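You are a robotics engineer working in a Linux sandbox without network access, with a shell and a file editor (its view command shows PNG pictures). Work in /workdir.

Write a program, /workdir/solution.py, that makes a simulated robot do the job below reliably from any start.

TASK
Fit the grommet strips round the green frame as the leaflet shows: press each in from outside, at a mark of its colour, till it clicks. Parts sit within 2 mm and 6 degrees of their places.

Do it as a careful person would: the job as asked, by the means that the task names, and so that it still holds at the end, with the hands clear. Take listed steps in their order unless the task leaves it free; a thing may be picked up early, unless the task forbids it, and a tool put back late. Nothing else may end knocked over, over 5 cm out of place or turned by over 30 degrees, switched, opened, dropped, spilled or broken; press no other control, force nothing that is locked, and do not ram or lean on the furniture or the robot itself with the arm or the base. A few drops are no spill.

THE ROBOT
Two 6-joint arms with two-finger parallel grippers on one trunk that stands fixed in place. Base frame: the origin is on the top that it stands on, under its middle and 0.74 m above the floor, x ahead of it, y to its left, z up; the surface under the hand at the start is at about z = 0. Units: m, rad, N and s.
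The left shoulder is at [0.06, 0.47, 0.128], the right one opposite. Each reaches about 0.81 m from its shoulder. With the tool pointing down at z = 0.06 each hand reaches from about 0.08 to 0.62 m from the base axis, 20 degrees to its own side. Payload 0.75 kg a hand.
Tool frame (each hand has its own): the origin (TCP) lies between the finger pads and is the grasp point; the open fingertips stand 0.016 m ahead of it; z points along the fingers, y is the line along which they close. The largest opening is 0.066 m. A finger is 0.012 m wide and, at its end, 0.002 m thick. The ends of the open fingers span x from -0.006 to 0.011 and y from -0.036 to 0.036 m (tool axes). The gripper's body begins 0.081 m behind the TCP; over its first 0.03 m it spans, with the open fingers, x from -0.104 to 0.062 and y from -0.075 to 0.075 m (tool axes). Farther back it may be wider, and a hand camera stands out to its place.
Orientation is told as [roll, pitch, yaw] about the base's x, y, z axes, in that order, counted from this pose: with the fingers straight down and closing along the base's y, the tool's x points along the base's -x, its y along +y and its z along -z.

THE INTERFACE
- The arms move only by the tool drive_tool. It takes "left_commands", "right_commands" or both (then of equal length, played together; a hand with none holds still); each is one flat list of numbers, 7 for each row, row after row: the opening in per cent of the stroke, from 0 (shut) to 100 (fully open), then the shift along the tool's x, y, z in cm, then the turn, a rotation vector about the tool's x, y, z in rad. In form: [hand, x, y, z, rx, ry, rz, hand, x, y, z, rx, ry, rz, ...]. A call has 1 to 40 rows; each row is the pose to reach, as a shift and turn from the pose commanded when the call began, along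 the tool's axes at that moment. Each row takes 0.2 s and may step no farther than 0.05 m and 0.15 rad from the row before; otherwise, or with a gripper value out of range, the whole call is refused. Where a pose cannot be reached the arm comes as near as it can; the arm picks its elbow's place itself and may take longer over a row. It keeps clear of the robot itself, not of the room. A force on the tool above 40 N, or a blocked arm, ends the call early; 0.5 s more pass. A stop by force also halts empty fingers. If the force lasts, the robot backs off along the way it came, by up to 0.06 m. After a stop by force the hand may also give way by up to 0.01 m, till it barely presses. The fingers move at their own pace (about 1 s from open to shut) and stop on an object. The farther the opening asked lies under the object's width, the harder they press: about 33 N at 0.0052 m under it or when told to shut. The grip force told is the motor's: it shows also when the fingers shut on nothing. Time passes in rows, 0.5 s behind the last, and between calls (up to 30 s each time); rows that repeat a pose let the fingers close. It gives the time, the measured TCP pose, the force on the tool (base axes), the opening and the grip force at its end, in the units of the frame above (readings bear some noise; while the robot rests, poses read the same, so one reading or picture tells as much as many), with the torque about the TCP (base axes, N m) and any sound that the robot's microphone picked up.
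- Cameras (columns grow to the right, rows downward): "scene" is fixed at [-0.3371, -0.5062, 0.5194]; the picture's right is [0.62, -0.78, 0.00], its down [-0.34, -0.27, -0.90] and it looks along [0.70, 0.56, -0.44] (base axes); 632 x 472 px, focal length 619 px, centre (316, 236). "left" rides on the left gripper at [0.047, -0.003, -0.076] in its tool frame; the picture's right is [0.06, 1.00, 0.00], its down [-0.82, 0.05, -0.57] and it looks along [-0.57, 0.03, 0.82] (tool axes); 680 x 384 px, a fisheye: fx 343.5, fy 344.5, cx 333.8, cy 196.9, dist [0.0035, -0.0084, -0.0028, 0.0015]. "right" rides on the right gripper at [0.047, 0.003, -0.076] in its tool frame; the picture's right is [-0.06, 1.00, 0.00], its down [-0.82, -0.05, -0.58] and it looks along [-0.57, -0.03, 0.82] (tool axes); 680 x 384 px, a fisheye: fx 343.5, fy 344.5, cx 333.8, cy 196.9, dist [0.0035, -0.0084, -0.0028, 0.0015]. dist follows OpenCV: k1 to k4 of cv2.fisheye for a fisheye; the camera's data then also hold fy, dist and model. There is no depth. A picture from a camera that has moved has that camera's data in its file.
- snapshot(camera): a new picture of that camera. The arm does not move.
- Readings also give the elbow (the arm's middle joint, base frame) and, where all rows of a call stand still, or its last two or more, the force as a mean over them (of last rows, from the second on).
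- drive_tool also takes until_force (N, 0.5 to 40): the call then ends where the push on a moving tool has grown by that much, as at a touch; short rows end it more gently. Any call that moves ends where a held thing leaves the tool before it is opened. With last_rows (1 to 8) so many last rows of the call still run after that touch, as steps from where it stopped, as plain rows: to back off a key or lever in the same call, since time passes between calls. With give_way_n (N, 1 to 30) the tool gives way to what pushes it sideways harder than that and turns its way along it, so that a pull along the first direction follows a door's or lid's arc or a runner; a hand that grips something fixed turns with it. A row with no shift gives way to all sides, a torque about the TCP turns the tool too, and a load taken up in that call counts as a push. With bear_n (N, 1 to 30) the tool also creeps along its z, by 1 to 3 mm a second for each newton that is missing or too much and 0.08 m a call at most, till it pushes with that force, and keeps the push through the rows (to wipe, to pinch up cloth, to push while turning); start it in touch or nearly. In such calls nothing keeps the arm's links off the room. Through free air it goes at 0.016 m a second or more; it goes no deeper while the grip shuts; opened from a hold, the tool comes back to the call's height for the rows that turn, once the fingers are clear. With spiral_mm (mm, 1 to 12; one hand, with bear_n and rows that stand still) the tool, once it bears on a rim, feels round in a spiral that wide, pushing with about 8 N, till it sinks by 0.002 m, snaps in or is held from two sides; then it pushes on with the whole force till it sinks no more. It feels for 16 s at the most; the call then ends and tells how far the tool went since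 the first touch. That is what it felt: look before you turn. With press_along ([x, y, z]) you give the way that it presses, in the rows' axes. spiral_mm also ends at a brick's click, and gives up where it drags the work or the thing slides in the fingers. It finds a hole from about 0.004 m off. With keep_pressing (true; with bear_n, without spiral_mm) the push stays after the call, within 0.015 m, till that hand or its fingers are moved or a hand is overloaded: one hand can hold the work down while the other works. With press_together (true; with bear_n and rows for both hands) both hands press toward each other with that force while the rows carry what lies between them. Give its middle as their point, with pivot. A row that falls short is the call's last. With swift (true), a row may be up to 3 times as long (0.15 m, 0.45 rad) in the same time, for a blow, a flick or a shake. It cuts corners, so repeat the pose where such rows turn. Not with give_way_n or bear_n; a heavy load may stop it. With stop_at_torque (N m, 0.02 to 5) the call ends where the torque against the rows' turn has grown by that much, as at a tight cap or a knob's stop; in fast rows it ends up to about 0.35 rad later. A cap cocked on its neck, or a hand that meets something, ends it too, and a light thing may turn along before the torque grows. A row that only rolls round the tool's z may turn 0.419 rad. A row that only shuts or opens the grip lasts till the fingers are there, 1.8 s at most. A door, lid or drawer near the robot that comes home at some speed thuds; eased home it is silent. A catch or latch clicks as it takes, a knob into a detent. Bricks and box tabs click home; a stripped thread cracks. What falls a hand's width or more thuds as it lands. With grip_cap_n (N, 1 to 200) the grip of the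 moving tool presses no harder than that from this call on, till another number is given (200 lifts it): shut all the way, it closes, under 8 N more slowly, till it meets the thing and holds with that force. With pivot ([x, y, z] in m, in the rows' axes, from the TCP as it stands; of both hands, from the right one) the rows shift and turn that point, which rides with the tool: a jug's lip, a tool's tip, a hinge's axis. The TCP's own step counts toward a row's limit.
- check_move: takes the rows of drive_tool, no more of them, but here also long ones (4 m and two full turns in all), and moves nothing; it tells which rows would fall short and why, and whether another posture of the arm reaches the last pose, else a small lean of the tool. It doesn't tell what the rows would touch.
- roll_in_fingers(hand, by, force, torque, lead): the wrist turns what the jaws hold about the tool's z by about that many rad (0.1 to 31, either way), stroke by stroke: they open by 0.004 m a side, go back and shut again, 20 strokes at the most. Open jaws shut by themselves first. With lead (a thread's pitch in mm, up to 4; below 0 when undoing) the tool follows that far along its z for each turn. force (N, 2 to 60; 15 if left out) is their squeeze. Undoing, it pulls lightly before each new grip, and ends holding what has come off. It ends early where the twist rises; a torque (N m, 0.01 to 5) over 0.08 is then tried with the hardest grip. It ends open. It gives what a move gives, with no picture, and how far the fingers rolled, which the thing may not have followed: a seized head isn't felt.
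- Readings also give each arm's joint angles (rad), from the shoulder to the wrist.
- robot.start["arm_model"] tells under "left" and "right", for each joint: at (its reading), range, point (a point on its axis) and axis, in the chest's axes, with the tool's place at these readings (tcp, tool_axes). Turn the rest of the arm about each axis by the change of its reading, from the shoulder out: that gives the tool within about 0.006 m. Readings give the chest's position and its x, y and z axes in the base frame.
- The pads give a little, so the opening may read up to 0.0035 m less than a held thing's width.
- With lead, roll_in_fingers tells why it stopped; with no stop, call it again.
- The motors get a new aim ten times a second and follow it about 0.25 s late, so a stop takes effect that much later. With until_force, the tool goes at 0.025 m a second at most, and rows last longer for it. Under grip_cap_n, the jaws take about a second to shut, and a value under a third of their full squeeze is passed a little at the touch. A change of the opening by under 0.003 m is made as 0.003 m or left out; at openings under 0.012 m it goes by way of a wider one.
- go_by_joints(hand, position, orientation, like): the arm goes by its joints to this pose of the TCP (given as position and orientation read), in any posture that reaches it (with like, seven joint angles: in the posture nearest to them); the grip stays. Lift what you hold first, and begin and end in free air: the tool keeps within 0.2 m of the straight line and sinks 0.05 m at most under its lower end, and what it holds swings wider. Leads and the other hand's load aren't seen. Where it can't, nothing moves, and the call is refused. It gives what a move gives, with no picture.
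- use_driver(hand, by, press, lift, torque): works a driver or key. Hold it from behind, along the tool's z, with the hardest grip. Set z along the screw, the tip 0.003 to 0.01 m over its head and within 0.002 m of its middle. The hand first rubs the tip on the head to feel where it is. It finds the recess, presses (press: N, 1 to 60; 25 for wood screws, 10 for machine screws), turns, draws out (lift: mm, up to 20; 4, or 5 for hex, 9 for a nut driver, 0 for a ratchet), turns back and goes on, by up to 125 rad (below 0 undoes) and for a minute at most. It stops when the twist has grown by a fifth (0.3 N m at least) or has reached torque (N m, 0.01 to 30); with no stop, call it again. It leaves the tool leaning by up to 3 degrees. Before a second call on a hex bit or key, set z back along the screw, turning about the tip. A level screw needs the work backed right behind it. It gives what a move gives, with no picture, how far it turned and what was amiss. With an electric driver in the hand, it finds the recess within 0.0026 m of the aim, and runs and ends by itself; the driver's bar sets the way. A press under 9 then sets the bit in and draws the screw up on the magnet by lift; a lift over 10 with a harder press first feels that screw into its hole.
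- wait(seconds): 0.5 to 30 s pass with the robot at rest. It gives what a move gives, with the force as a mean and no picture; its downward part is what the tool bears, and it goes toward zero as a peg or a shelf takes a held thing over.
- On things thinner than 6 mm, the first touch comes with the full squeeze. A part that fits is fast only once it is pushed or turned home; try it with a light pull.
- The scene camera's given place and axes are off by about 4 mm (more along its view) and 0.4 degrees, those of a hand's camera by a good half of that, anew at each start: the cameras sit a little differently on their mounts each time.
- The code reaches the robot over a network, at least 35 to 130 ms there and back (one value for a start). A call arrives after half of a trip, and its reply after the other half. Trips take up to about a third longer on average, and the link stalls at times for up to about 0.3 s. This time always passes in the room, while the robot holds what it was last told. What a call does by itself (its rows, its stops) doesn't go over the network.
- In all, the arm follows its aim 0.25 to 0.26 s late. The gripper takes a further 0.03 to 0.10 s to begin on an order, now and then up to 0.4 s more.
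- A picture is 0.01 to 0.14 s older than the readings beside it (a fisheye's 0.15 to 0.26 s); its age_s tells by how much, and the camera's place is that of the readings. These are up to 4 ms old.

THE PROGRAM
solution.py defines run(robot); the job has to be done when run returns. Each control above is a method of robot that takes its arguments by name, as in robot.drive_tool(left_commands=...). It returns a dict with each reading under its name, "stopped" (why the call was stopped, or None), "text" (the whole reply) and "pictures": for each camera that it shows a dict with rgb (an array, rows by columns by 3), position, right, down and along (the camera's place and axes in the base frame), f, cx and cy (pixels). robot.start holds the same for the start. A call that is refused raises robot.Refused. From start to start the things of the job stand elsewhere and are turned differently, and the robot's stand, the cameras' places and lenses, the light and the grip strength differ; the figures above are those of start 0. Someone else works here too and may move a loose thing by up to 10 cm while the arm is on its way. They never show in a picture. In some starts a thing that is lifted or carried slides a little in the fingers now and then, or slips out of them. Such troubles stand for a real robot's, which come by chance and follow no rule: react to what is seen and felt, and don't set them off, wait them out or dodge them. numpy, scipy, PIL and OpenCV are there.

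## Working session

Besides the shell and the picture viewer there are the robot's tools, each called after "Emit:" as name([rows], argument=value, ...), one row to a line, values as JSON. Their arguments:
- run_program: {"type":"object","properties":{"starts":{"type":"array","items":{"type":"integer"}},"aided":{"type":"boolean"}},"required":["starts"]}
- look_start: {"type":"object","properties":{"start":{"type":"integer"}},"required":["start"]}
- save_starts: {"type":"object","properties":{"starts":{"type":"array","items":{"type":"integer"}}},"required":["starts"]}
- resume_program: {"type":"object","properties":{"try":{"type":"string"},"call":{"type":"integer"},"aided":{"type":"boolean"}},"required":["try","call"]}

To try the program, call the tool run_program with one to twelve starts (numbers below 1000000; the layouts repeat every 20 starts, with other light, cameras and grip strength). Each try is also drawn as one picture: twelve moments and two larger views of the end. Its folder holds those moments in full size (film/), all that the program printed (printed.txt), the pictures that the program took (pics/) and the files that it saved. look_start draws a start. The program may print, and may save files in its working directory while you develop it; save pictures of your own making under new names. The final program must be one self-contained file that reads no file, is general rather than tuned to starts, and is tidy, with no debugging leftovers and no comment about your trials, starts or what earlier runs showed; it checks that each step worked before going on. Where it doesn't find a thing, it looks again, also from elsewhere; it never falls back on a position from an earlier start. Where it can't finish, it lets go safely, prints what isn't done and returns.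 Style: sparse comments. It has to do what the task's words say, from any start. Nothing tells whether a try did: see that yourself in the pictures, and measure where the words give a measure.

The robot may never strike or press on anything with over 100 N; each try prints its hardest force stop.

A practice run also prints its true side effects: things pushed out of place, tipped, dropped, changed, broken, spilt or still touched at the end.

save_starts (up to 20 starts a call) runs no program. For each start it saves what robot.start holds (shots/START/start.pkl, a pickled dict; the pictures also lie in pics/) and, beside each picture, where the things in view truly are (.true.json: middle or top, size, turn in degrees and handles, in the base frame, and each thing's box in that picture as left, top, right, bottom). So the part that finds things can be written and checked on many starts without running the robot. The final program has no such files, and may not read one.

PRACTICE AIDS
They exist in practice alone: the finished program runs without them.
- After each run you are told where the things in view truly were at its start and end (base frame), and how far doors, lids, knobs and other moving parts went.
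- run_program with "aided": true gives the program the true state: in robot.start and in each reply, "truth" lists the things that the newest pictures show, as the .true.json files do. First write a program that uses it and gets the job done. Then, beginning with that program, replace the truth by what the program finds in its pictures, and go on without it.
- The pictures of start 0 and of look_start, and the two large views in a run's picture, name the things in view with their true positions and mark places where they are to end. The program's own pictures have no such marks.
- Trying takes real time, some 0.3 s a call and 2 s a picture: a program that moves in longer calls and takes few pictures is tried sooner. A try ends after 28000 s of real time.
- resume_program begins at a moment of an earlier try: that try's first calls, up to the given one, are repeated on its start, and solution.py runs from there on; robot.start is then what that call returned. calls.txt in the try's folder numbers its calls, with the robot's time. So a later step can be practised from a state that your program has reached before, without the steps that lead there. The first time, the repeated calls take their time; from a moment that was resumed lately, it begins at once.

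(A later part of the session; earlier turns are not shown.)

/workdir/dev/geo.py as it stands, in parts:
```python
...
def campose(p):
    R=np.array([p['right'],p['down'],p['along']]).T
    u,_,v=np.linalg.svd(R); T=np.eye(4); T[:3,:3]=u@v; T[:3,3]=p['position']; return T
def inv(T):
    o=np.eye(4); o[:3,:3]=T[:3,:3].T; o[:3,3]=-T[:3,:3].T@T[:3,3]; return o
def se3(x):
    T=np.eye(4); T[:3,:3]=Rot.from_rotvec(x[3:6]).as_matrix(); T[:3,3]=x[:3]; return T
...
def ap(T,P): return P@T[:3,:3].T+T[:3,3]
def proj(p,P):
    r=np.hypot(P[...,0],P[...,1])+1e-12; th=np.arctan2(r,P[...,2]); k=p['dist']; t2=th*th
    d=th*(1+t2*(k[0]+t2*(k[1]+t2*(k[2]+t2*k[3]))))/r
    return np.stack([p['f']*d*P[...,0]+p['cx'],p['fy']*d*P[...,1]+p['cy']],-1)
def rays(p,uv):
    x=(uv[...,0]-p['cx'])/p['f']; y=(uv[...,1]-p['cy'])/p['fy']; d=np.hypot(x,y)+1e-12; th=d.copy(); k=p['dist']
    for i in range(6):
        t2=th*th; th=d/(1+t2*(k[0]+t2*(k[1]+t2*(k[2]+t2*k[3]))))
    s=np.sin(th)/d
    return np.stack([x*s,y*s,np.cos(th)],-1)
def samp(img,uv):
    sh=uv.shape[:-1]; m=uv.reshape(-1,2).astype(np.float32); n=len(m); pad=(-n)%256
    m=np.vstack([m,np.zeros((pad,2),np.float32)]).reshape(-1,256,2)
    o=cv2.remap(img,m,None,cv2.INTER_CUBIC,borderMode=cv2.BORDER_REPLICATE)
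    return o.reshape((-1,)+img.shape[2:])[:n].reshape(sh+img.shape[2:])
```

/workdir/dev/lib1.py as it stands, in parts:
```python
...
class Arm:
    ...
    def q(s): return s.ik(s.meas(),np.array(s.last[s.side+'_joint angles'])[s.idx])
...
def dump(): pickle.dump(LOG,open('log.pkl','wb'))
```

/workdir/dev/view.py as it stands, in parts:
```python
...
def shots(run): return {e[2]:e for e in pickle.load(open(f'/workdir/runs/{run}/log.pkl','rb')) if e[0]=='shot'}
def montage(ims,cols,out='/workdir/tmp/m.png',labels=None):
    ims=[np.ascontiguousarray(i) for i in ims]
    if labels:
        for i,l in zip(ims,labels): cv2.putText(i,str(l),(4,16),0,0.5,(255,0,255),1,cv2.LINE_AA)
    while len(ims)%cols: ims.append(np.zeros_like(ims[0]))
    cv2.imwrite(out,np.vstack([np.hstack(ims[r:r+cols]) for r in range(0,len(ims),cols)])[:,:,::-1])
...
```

```bash
cd /workdir/dev; cat > sba.py <<'EOF'
from geo import *; from view import *
from scipy.optimize import least_squares
np.set_printoptions(precision=2,suppress=True,linewidth=200)
sn=['L','t','h','k','pitch','len','r','splay','tipk','endk','cap']
def init(n): return np.array([{2:8.5,3:13.3,4:18}[n],4,5,.009,9.4,9.5,1.4,0,1,0,1.4])
def pts(P,n,F,eye):
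    L,t,h,k,pitch,ln,r,splay,tipk,endk,cap=P; o=np.zeros((len(F),3)); m=F[:,0]==0
    u,v,w=F[m,1:4].T; y=u*(L+endk*v*t); o[m]=np.c_[k*y*y/2-v*t,y,w*h]
    m=~m; i,a,ph=F[m,1:4].T; y=(i-(n-1)/2)*pitch; d=np.c_[np.cos(splay*y*.01),-np.sin(splay*y*.01),0*y]
    base=np.c_[k*y*y/2*tipk,y,0*y]; c=base+d*((ln-cap)*a)[:,None]; v=c-eye; v/=np.linalg.norm(v,axis=1)[:,None]
    e1=np.cross(v,d); e1/=np.linalg.norm(e1,axis=1)[:,None]; e2=np.cross(e1,v)
    e=e1*np.sin(ph)[:,None]+e2*np.cos(ph)[:,None]; ed=(e*d).sum(1); s=np.sqrt(r*r*(1-ed**2)+cap*cap*ed**2)
    o[m]=c+(r*r*(e-d*ed[:,None])+cap*cap*d*ed[:,None])/s[:,None]
    return o
def feats(n):
    F=[];dF=[]
    for v in(0,1):
        for w in(-1,1):
            for u in np.linspace(-.88,.88,5*n): F.append([0,u,v,w]); dF.append([0,.01,0,0])
    for u in(-1,1):
        for w in(-1,1):
            for v in(.35,.65): F.append([0,u,v,w]); dF.append([0,0,.01,0])
        for v in(0,1):
            for w in(-.6,-.2,.2,.6): F.append([0,u,v,w]); dF.append([0,0,0,.01])
    for i in range(n):
        for ph in(-np.pi/2,np.pi/2):
            for a in np.linspace(.1,.95,7): F.append([1,i,a,ph]); dF.append([0,0,.01,0])
        for ph in(-.8,-.3,.3,.8): F.append([1,i,1,ph]); dF.append([0,0,0,.01])
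    return np.array(F),np.array(dF)
def mask(p,T,P,n,Z=4):
    eye=inv(T)[:3,3]; us=np.linspace(-1,1,7); polys=[]
    for a,b in zip(us,us[1:]): polys.append([[0,u,v,w] for u in(a,b) for v in(0,1) for w in(-1,1)])
    for i in range(n): polys.append([[1,i,0,s*np.pi/2] for s in(1,-1)]+[[1,i,1,ph] for ph in np.linspace(-np.pi,np.pi,13)])
    uv=[proj(p,ap(T,pts(P,n,np.array(f,float),eye))) for f in polys]; o=np.floor(np.vstack(uv).min(0))-8; sz=((np.vstack(uv).max(0)-o+8)*Z).astype(int)
    m=np.zeros(sz[::-1],np.uint8)
    for u in uv: cv2.fillConvexPoly(m,cv2.convexHull(((u-o)*Z*16).astype(np.int32)),1,8,4)
    return lambda q: m[np.clip(((q[...,1]-o[1])*Z+.5).astype(int),0,sz[1]-1),np.clip(((q[...,0]-o[0])*Z+.5).astype(int),0,sz[0]-1)]>0
def chan(pr,n):
    R,G,B=pr[...,0],pr[...,1],pr[...,2]; s=(R+G+B)/3+15
    return {2:(R-1.25*G)/s,3:(.62*G-B)/s*1.6,4:-np.log(R+15)*.8}[n]
def smeasure(p,T,P,n,R):
    img=p['rgb'].astype(np.float32); eye=inv(T)[:3,3]; F,dF=feats(n); cov=mask(p,T,P,n)
    uv=proj(p,ap(T,pts(P,n,F,eye))); tg=proj(p,ap(T,pts(P,n,F+dF,eye)))-uv; tg/=np.linalg.norm(tg,axis=1)[:,None]+1e-12; nr=np.c_[-tg[:,1],tg[:,0]]
    nr[cov(uv+nr*.7)]*=-1
    ok=~cov(uv+nr*.7)&~cov(uv+nr*3+tg)&~cov(uv+nr*3-tg)&cov(uv-nr*2.5)&(uv[:,0]>5)&(uv[:,0]<674)&(uv[:,1]>5)&(uv[:,1]<378)
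    F,uv,nr,tg=F[ok],uv[ok],nr[ok],tg[ok]; ts=np.arange(-R-3,R+3.01,.5)
    pr=sum(samp(img,uv[:,None]+ts[None,:,None]*nr[:,None]+k*tg[:,None]) for k in(-.6,0,.6))/3; ch=chan(pr,n)
    d=ch[:,:-6]-ch[:,6:]; d=d[:,3:-3]; i=d.argmax(1)+6; ar=np.arange(len(uv)); ok=d.max(1)>.2
    s=pr[ar[:,None],i[:,None]+np.arange(-5,6)]; f=s[:,:2].mean(1); b=s[:,-2:].mean(1)
    w=b-f if n==4 else b-f*((b*f).sum(1)/(f*f).sum(1))[:,None]
    y=((s-f[:,None])*w[:,None]).sum(-1)/(((b-f)*w).sum(1)[:,None]+1e-6); ok&=np.linalg.norm(w,axis=1)>12
    o=ts[i]+2-np.trapezoid(np.clip(y[:,1:-1],-.2,1.2),dx=.5,axis=1)
    return F[ok],(uv+nr*o[:,None])[ok],nr[ok]
def sres(p,T,P,n,m): return ((proj(p,ap(T,pts(P,n,m[0],inv(T)[:3,3])))-m[1])*m[2]).sum(1)
def sfit(p,T,P,n,Rs=(6,4,2,2)):
    for R in Rs:
        m=smeasure(p,T,P,n,R); T0=T
        x=least_squares(lambda x:np.r_[sres(p,T0@se3(x),P,n,m),x[:3]/3,x[3:]/(.02 if R>3 else .1)],np.zeros(6),loss='cauchy',f_scale=R/5,x_scale=[1,1,1,.05,.05,.05]).x; T=T0@se3(x)
    return T,m
def sdraw(p,T,P,n,m,z=4,r=75):
    c=proj(p,ap(T,np.array([[3.,0,0]])))[0].astype(int); im=cv2.resize(cv2.getRectSubPix(p['rgb'],(2*r+1,2*(r*2//3)+1),tuple(c*1.)),None,fx=z,fy=z,interpolation=cv2.INTER_CUBIC); o=c-[r,r*2//3]
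    for a,b in zip(proj(p,ap(T,pts(P,n,m[0],inv(T)[:3,3]))),m[1]):
        cv2.circle(im,tuple(((b-o+.5)*z*16-8).astype(int)),20,(0,0,255),-1,cv2.LINE_AA,4); cv2.circle(im,tuple(((a-o+.5)*z*16-8).astype(int)),16,(0,255,0),-1,cv2.LINE_AA,4)
    return im
if __name__=='__main__':
    import json
    th=json.load(open('../shots/0/pics/000_scene.true.json'))['things']; S=shots('004_start0'); ims=[]; out={}
    for n,nm in((4,'long'),(3,'medium'),(2,'short')):
        P=init(n); data=[]
        for k,e in S.items():
            if k[0] not in 'lms': continue
            p=e[3]; C=campose(p); C[:3,3]=C[:3,3]*1000; Tt=np.eye(4); Tt[:3,3]=np.array(e[4]['right_position'])*1000
            C=Tt@se3(np.r_[0,3.3,0,np.radians([1.1,0,1.4])])@inv(Tt)@C
            for t in th:
                if not t['name'].startswith(nm): continue
                W=se3(np.r_[np.array(t['centre'])*1000,0,0,np.radians(3)])@se3(np.r_[-3,0,0,0,0,0.]); T=inv(C)@W; uv=proj(p,T[:3,3])
                if T[2,3]<0 or np.linalg.norm(T[:3,3])>150 or not(60<uv[0]<620 and 25<uv[1]<260) or (uv[1]>100 and abs(uv[0]-340)>60): continue
                ch=chan(p['rgb'].astype(np.float32),n); cov=mask(p,T,P,n); yy,xx=np.mgrid[-40:41,-70:71]; g=np.stack([xx,yy],-1)+uv.round(); tp=cov(g).astype(np.float32)
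                reg=cv2.getRectSubPix(ch,(141+60,81+60),tuple(uv.round())); sc=cv2.matchTemplate(reg,tp,cv2.TM_CCOEFF_NORMED); _,v,_,loc=cv2.minMaxLoc(sc)
                if v<.6: continue
                T[:3,3]=rays(p,uv+np.array(loc)-30)*np.linalg.norm(T[:3,3]); T,m=sfit(p,T,P,n); data.append([p,T,m,k])
        for it in range(4):
            def res(x): return np.concatenate([sres(p,T@se3(x[11+6*i:17+6*i]),P+x[:11],n,m) for i,(p,T,m,k) in enumerate(data)]+[[(P[4]+x[4]-9.4)*100],(P+x[:11]-init(n))/[1,1,1,.01,1,1,1,1,1,.3,1],x[11:]*.1])
            x=least_squares(res,np.zeros(11+6*len(data)),loss='cauchy',f_scale=.4,x_scale='jac',max_nfev=12).x; P=P+x[:11]
            for i,d in enumerate(data): d[1],d[2]=sfit(d[0],d[1]@se3(x[11+6*i:17+6*i]),P,n,(2,))
        print(nm,len(data),{a:round(float(b),4) for a,b in zip(sn,P)},np.median(np.abs(np.concatenate([sres(p,T,P,n,m) for p,T,m,k in data])))); out[n]=P
        ims+=[sdraw(p,T,P,n,m,3) for p,T,m,k in data[::max(1,len(data)//8)][:8]]
    montage(ims,4); pickle.dump(out,open('../tmp/SP.pkl','wb'))
EOF
time python3 sba.py
```

```text
long 13 {'L': 17.924, 't': 4.0435, 'h': 4.9896, 'k': 0.0086, 'pitch': 9.4, 'len': 9.6891, 'r': 1.5386, 'splay': 0.0293, 'tipk': 1.0378, 'endk': 0.0148, 'cap': 1.8192} 0.13384715389667365
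medium 15 {'L': 13.3302, 't': 4.097, 'h': 4.8804, 'k': 0.0088, 'pitch': 9.4, 'len': 9.5247, 'r': 1.7369, 'splay': 0.0256, 'tipk': 0.9554, 'endk': -0.0252, 'cap': 1.5874} 0.19684380062053375
short 13 {'L': 8.5114, 't': 3.9585, 'h': 4.9271, 'k': 0.0067, 'pitch': 9.4, 'len': 9.6305, 'r': 1.6272, 'splay': 0.1092, 'tipk': 1.0085, 'endk': -0.0182, 'cap': 2.0311} 0.1541786926487141
real	0m45.905s
user	0m56.772s
sys	0m0.252s
```

View /workdir/tmp/m.png

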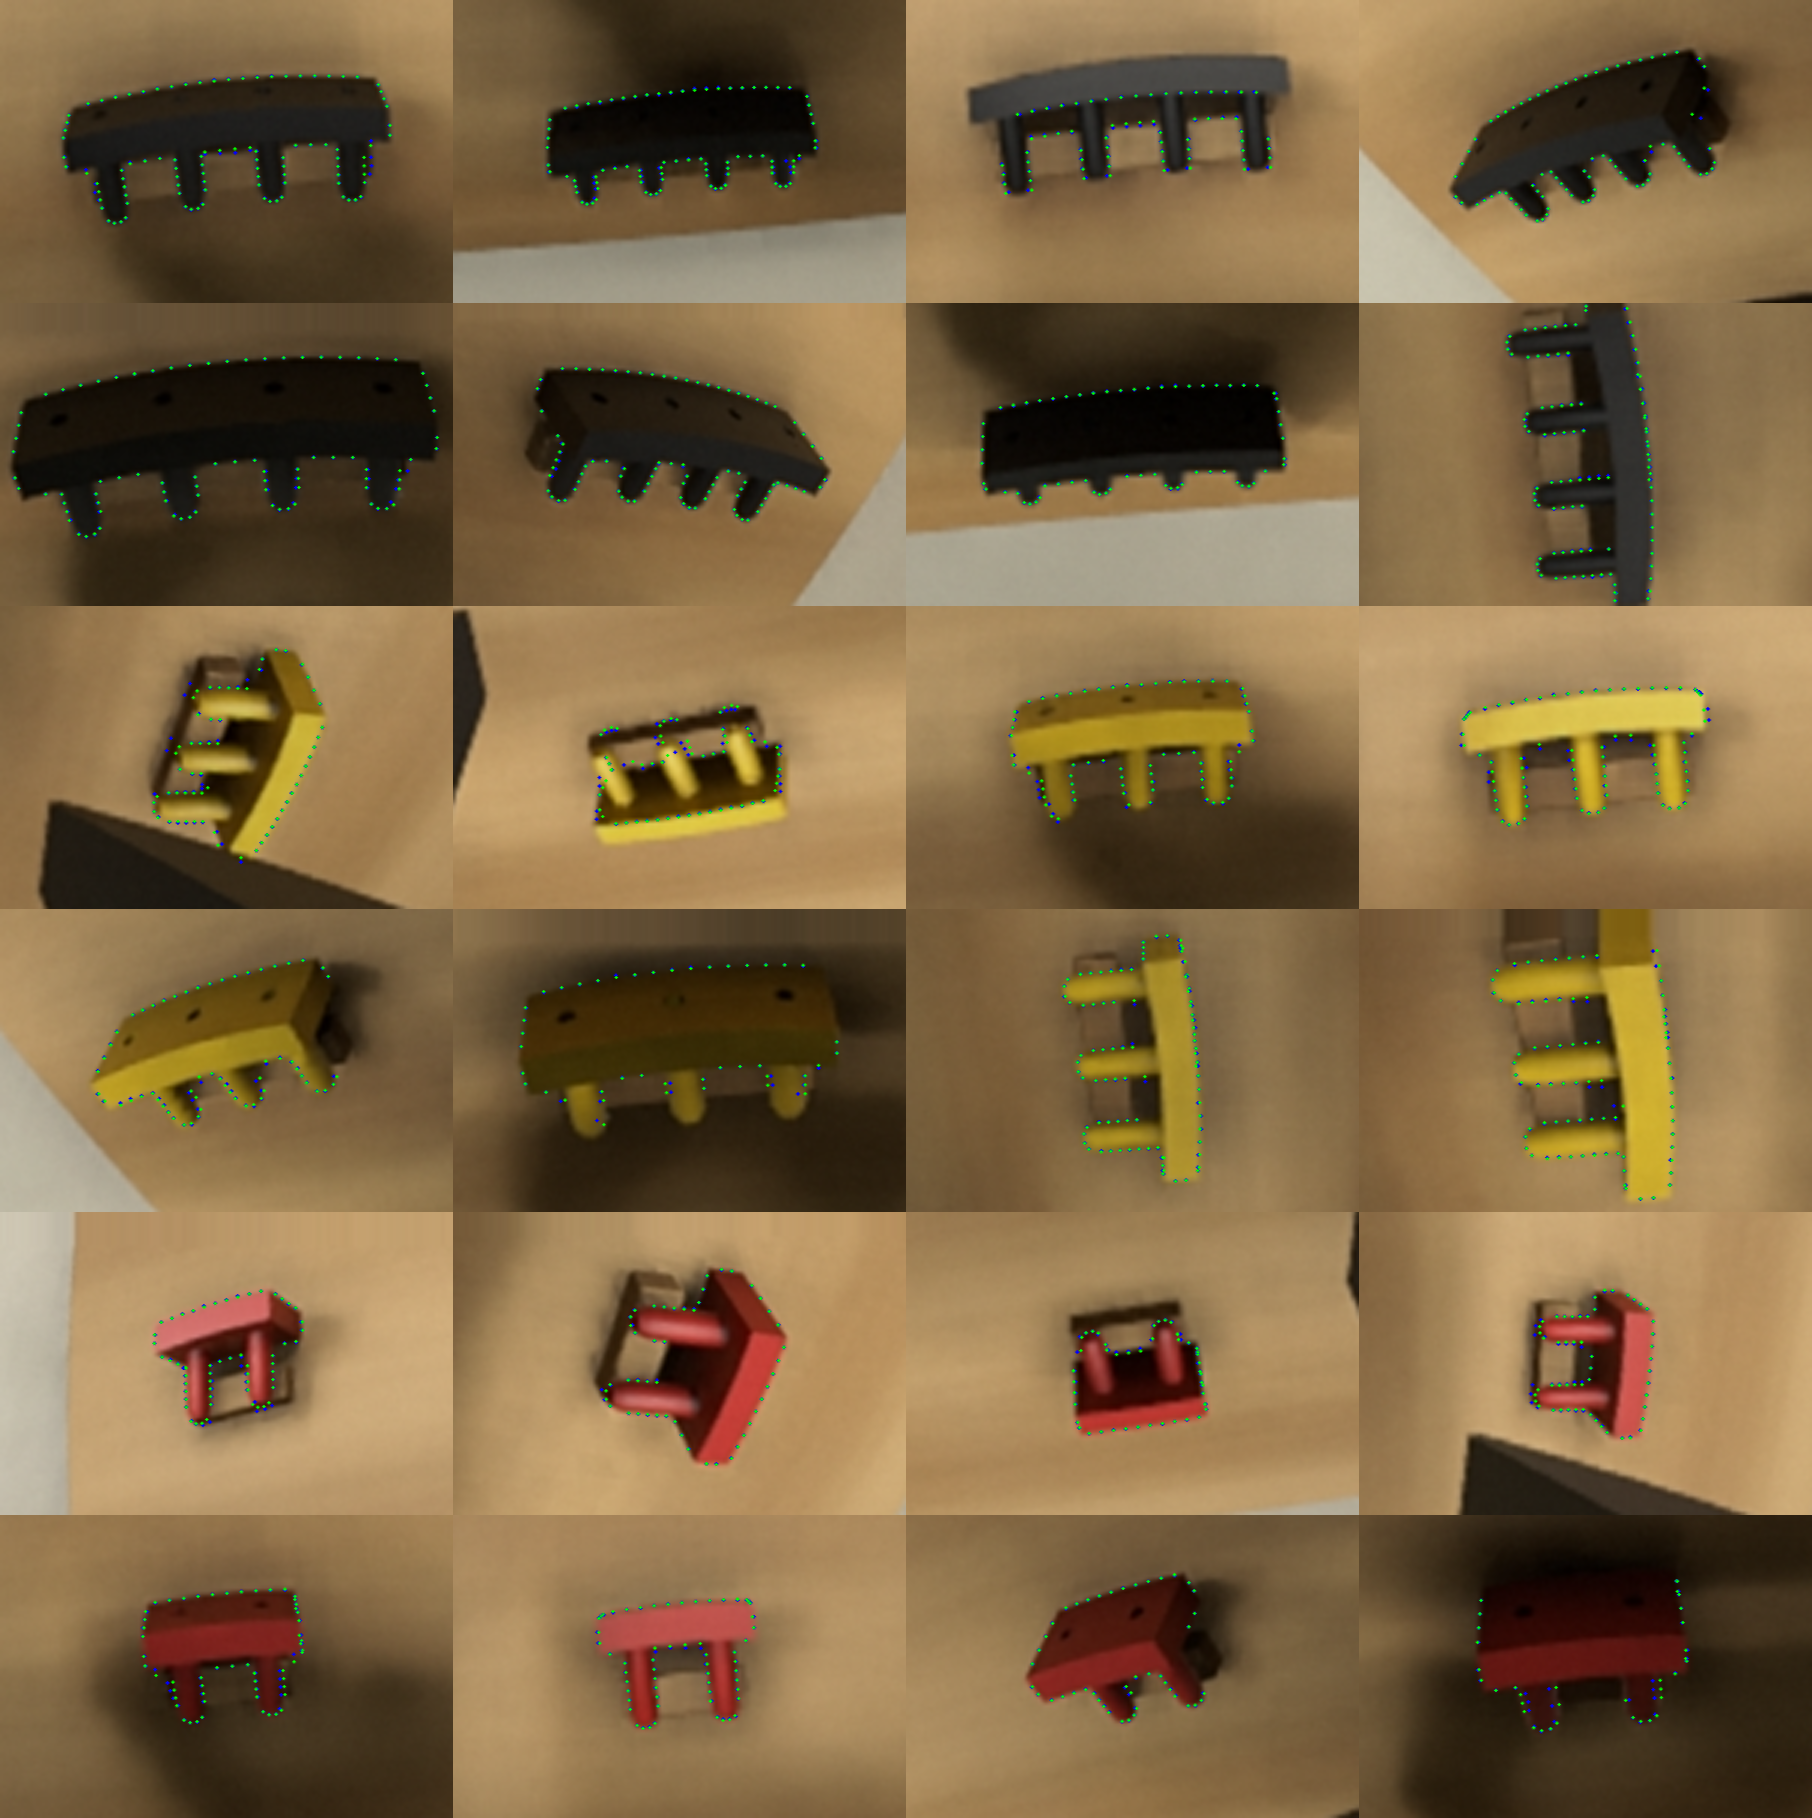

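```bash
cd /workdir; ls; ls dev runs; cat dev/lib1.py
```

```text
dev
pics
runs
shots
solution.py
start0
tmp
dev:
ba.py
ba2.py
geo.py
kin.py
lib0.py
lib1.py
sba.py
t1.py
t2.py
t3.py
t4.py
t5.py
t6.py
t7.py
t8.py
view.py

runs:
002_start1
003_start0
004_start0
005_start0
006_start0
007_start0
007_start5
008_start0
008_start5
import numpy as np, cv2, pickle, time
from scipy.spatial.transform import Rotation as Rot
np.set_printoptions(precision=2,suppress=True,linewidth=200)
R0=np.diag([-1.,1,-1])
def rpy(r,p,y): return Rot.from_euler('xyz',[r,p,y]).as_matrix()@R0
def pose(p,R):
    T=np.eye(4); T[:3,:3]=R; T[:3,3]=p; return T
def tool(p,yaw,pitch=0.): return pose(p,rpy(0,pitch,yaw))
def inv(T): return pose(-T[:3,:3].T@T[:3,3],T[:3,:3].T)
def se3(x): return pose(x[:3],Rot.from_rotvec(x[3:6]).as_matrix())
def tovec(T): return np.r_[T[:3,3],Rot.from_matrix(T[:3,:3]).as_rotvec()]
def ap(T,P): return P@T[:3,:3].T+T[:3,3]
LOG=[]
class Arm:
    def __init__(s,robot,side):
        s.r=robot; s.side=side; s.last=start=robot.start; s.g=100
        m=start['arm_model'][side]; s.idx=[0,1,3,4,5,6]
        s.at=np.array(m['at'])[s.idx]; s.pt=np.array(m['point'])[s.idx]+start['chest position']; s.ax=np.array(m['axis'])[s.idx]; s.ax/=np.linalg.norm(s.ax,axis=1)[:,None]
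        u,_,v=np.linalg.svd(np.array(m['tool_axes']).T); s.T0=pose(np.array(m['tcp'])+start['chest position'],u@v)
        s.cmd=s.meas()
    def fk(s,q,jac=False):
        T=np.eye(4); pts=[];axs=[]
        for a,p,d in zip(s.ax,s.pt,q-s.at):
            pts.append(ap(T,p)); axs.append(T[:3,:3]@a)
            R=Rot.from_rotvec(a*d).as_matrix(); T=T@pose(p-R@p,R)
        T=T@s.T0
        if not jac: return T
        return T,np.vstack([np.cross(axs,T[:3,3]-np.array(pts)).T,np.array(axs).T])
    def ik(s,G,q):
        for i in range(30):
            T,J=s.fk(q,True); e=np.r_[G[:3,3]-T[:3,3],Rot.from_matrix(G[:3,:3]@T[:3,:3].T).as_rotvec()]
            d=np.linalg.solve(J.T@J+1e-6*np.eye(6),J.T@e); q=q+d/max(1,np.abs(d).max()/.3)
            if np.abs(d).max()<1e-6: break
        return q
    def meas(s): return pose(s.last[s.side+'_position'], rpy(*s.last[s.side+'_orientation']))
    def q(s): return s.ik(s.meas(),np.array(s.last[s.side+'_joint angles'])[s.idx])
    def tau(s): return s.fk(s.q(),True)[1].T@np.r_[s.last[s.side+'_force'],s.last[s.side+'_torque']]
    def path(s,Ts,g=None,**kw):
        g=s.g if g is None else g; rows=[]
        for T in Ts:
            v=tovec(inv(s.cmd)@T); rows+=[g,*(v[:3]*100),*v[3:]]
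        s.last=s.r.drive_tool(**{s.side+'_commands':[float(v) for v in rows]},**kw); s.g=g; s.cmd=Ts[-1]
        LOG.append(('move',s.side,Ts[-1],g,kw,{k:v for k,v in s.last.items() if k not in('pictures',)}))
        return s.last
    def go(s,T,step=0.035,ang=0.13,hold=0,**kw):
        v=tovec(inv(s.cmd)@T); n=int(max(1,np.ceil(np.linalg.norm(v[:3])/step),np.ceil(np.linalg.norm(v[3:])/ang)))
        return s.path([s.cmd@se3(v*k/n) for k in range(1,n+1)]+[T]*hold,**kw)
    def shot(s,name,cam=None):
        o=s.r.snapshot(camera=cam or s.side)
        LOG.append(('shot',s.side,name,o['pictures'][cam or s.side],{k:v for k,v in s.last.items() if k not in('pictures',)},o.get('truth')))
        return o['pictures'][cam or s.side]
def dump(): pickle.dump(LOG,open('log.pkl','wb'))
```

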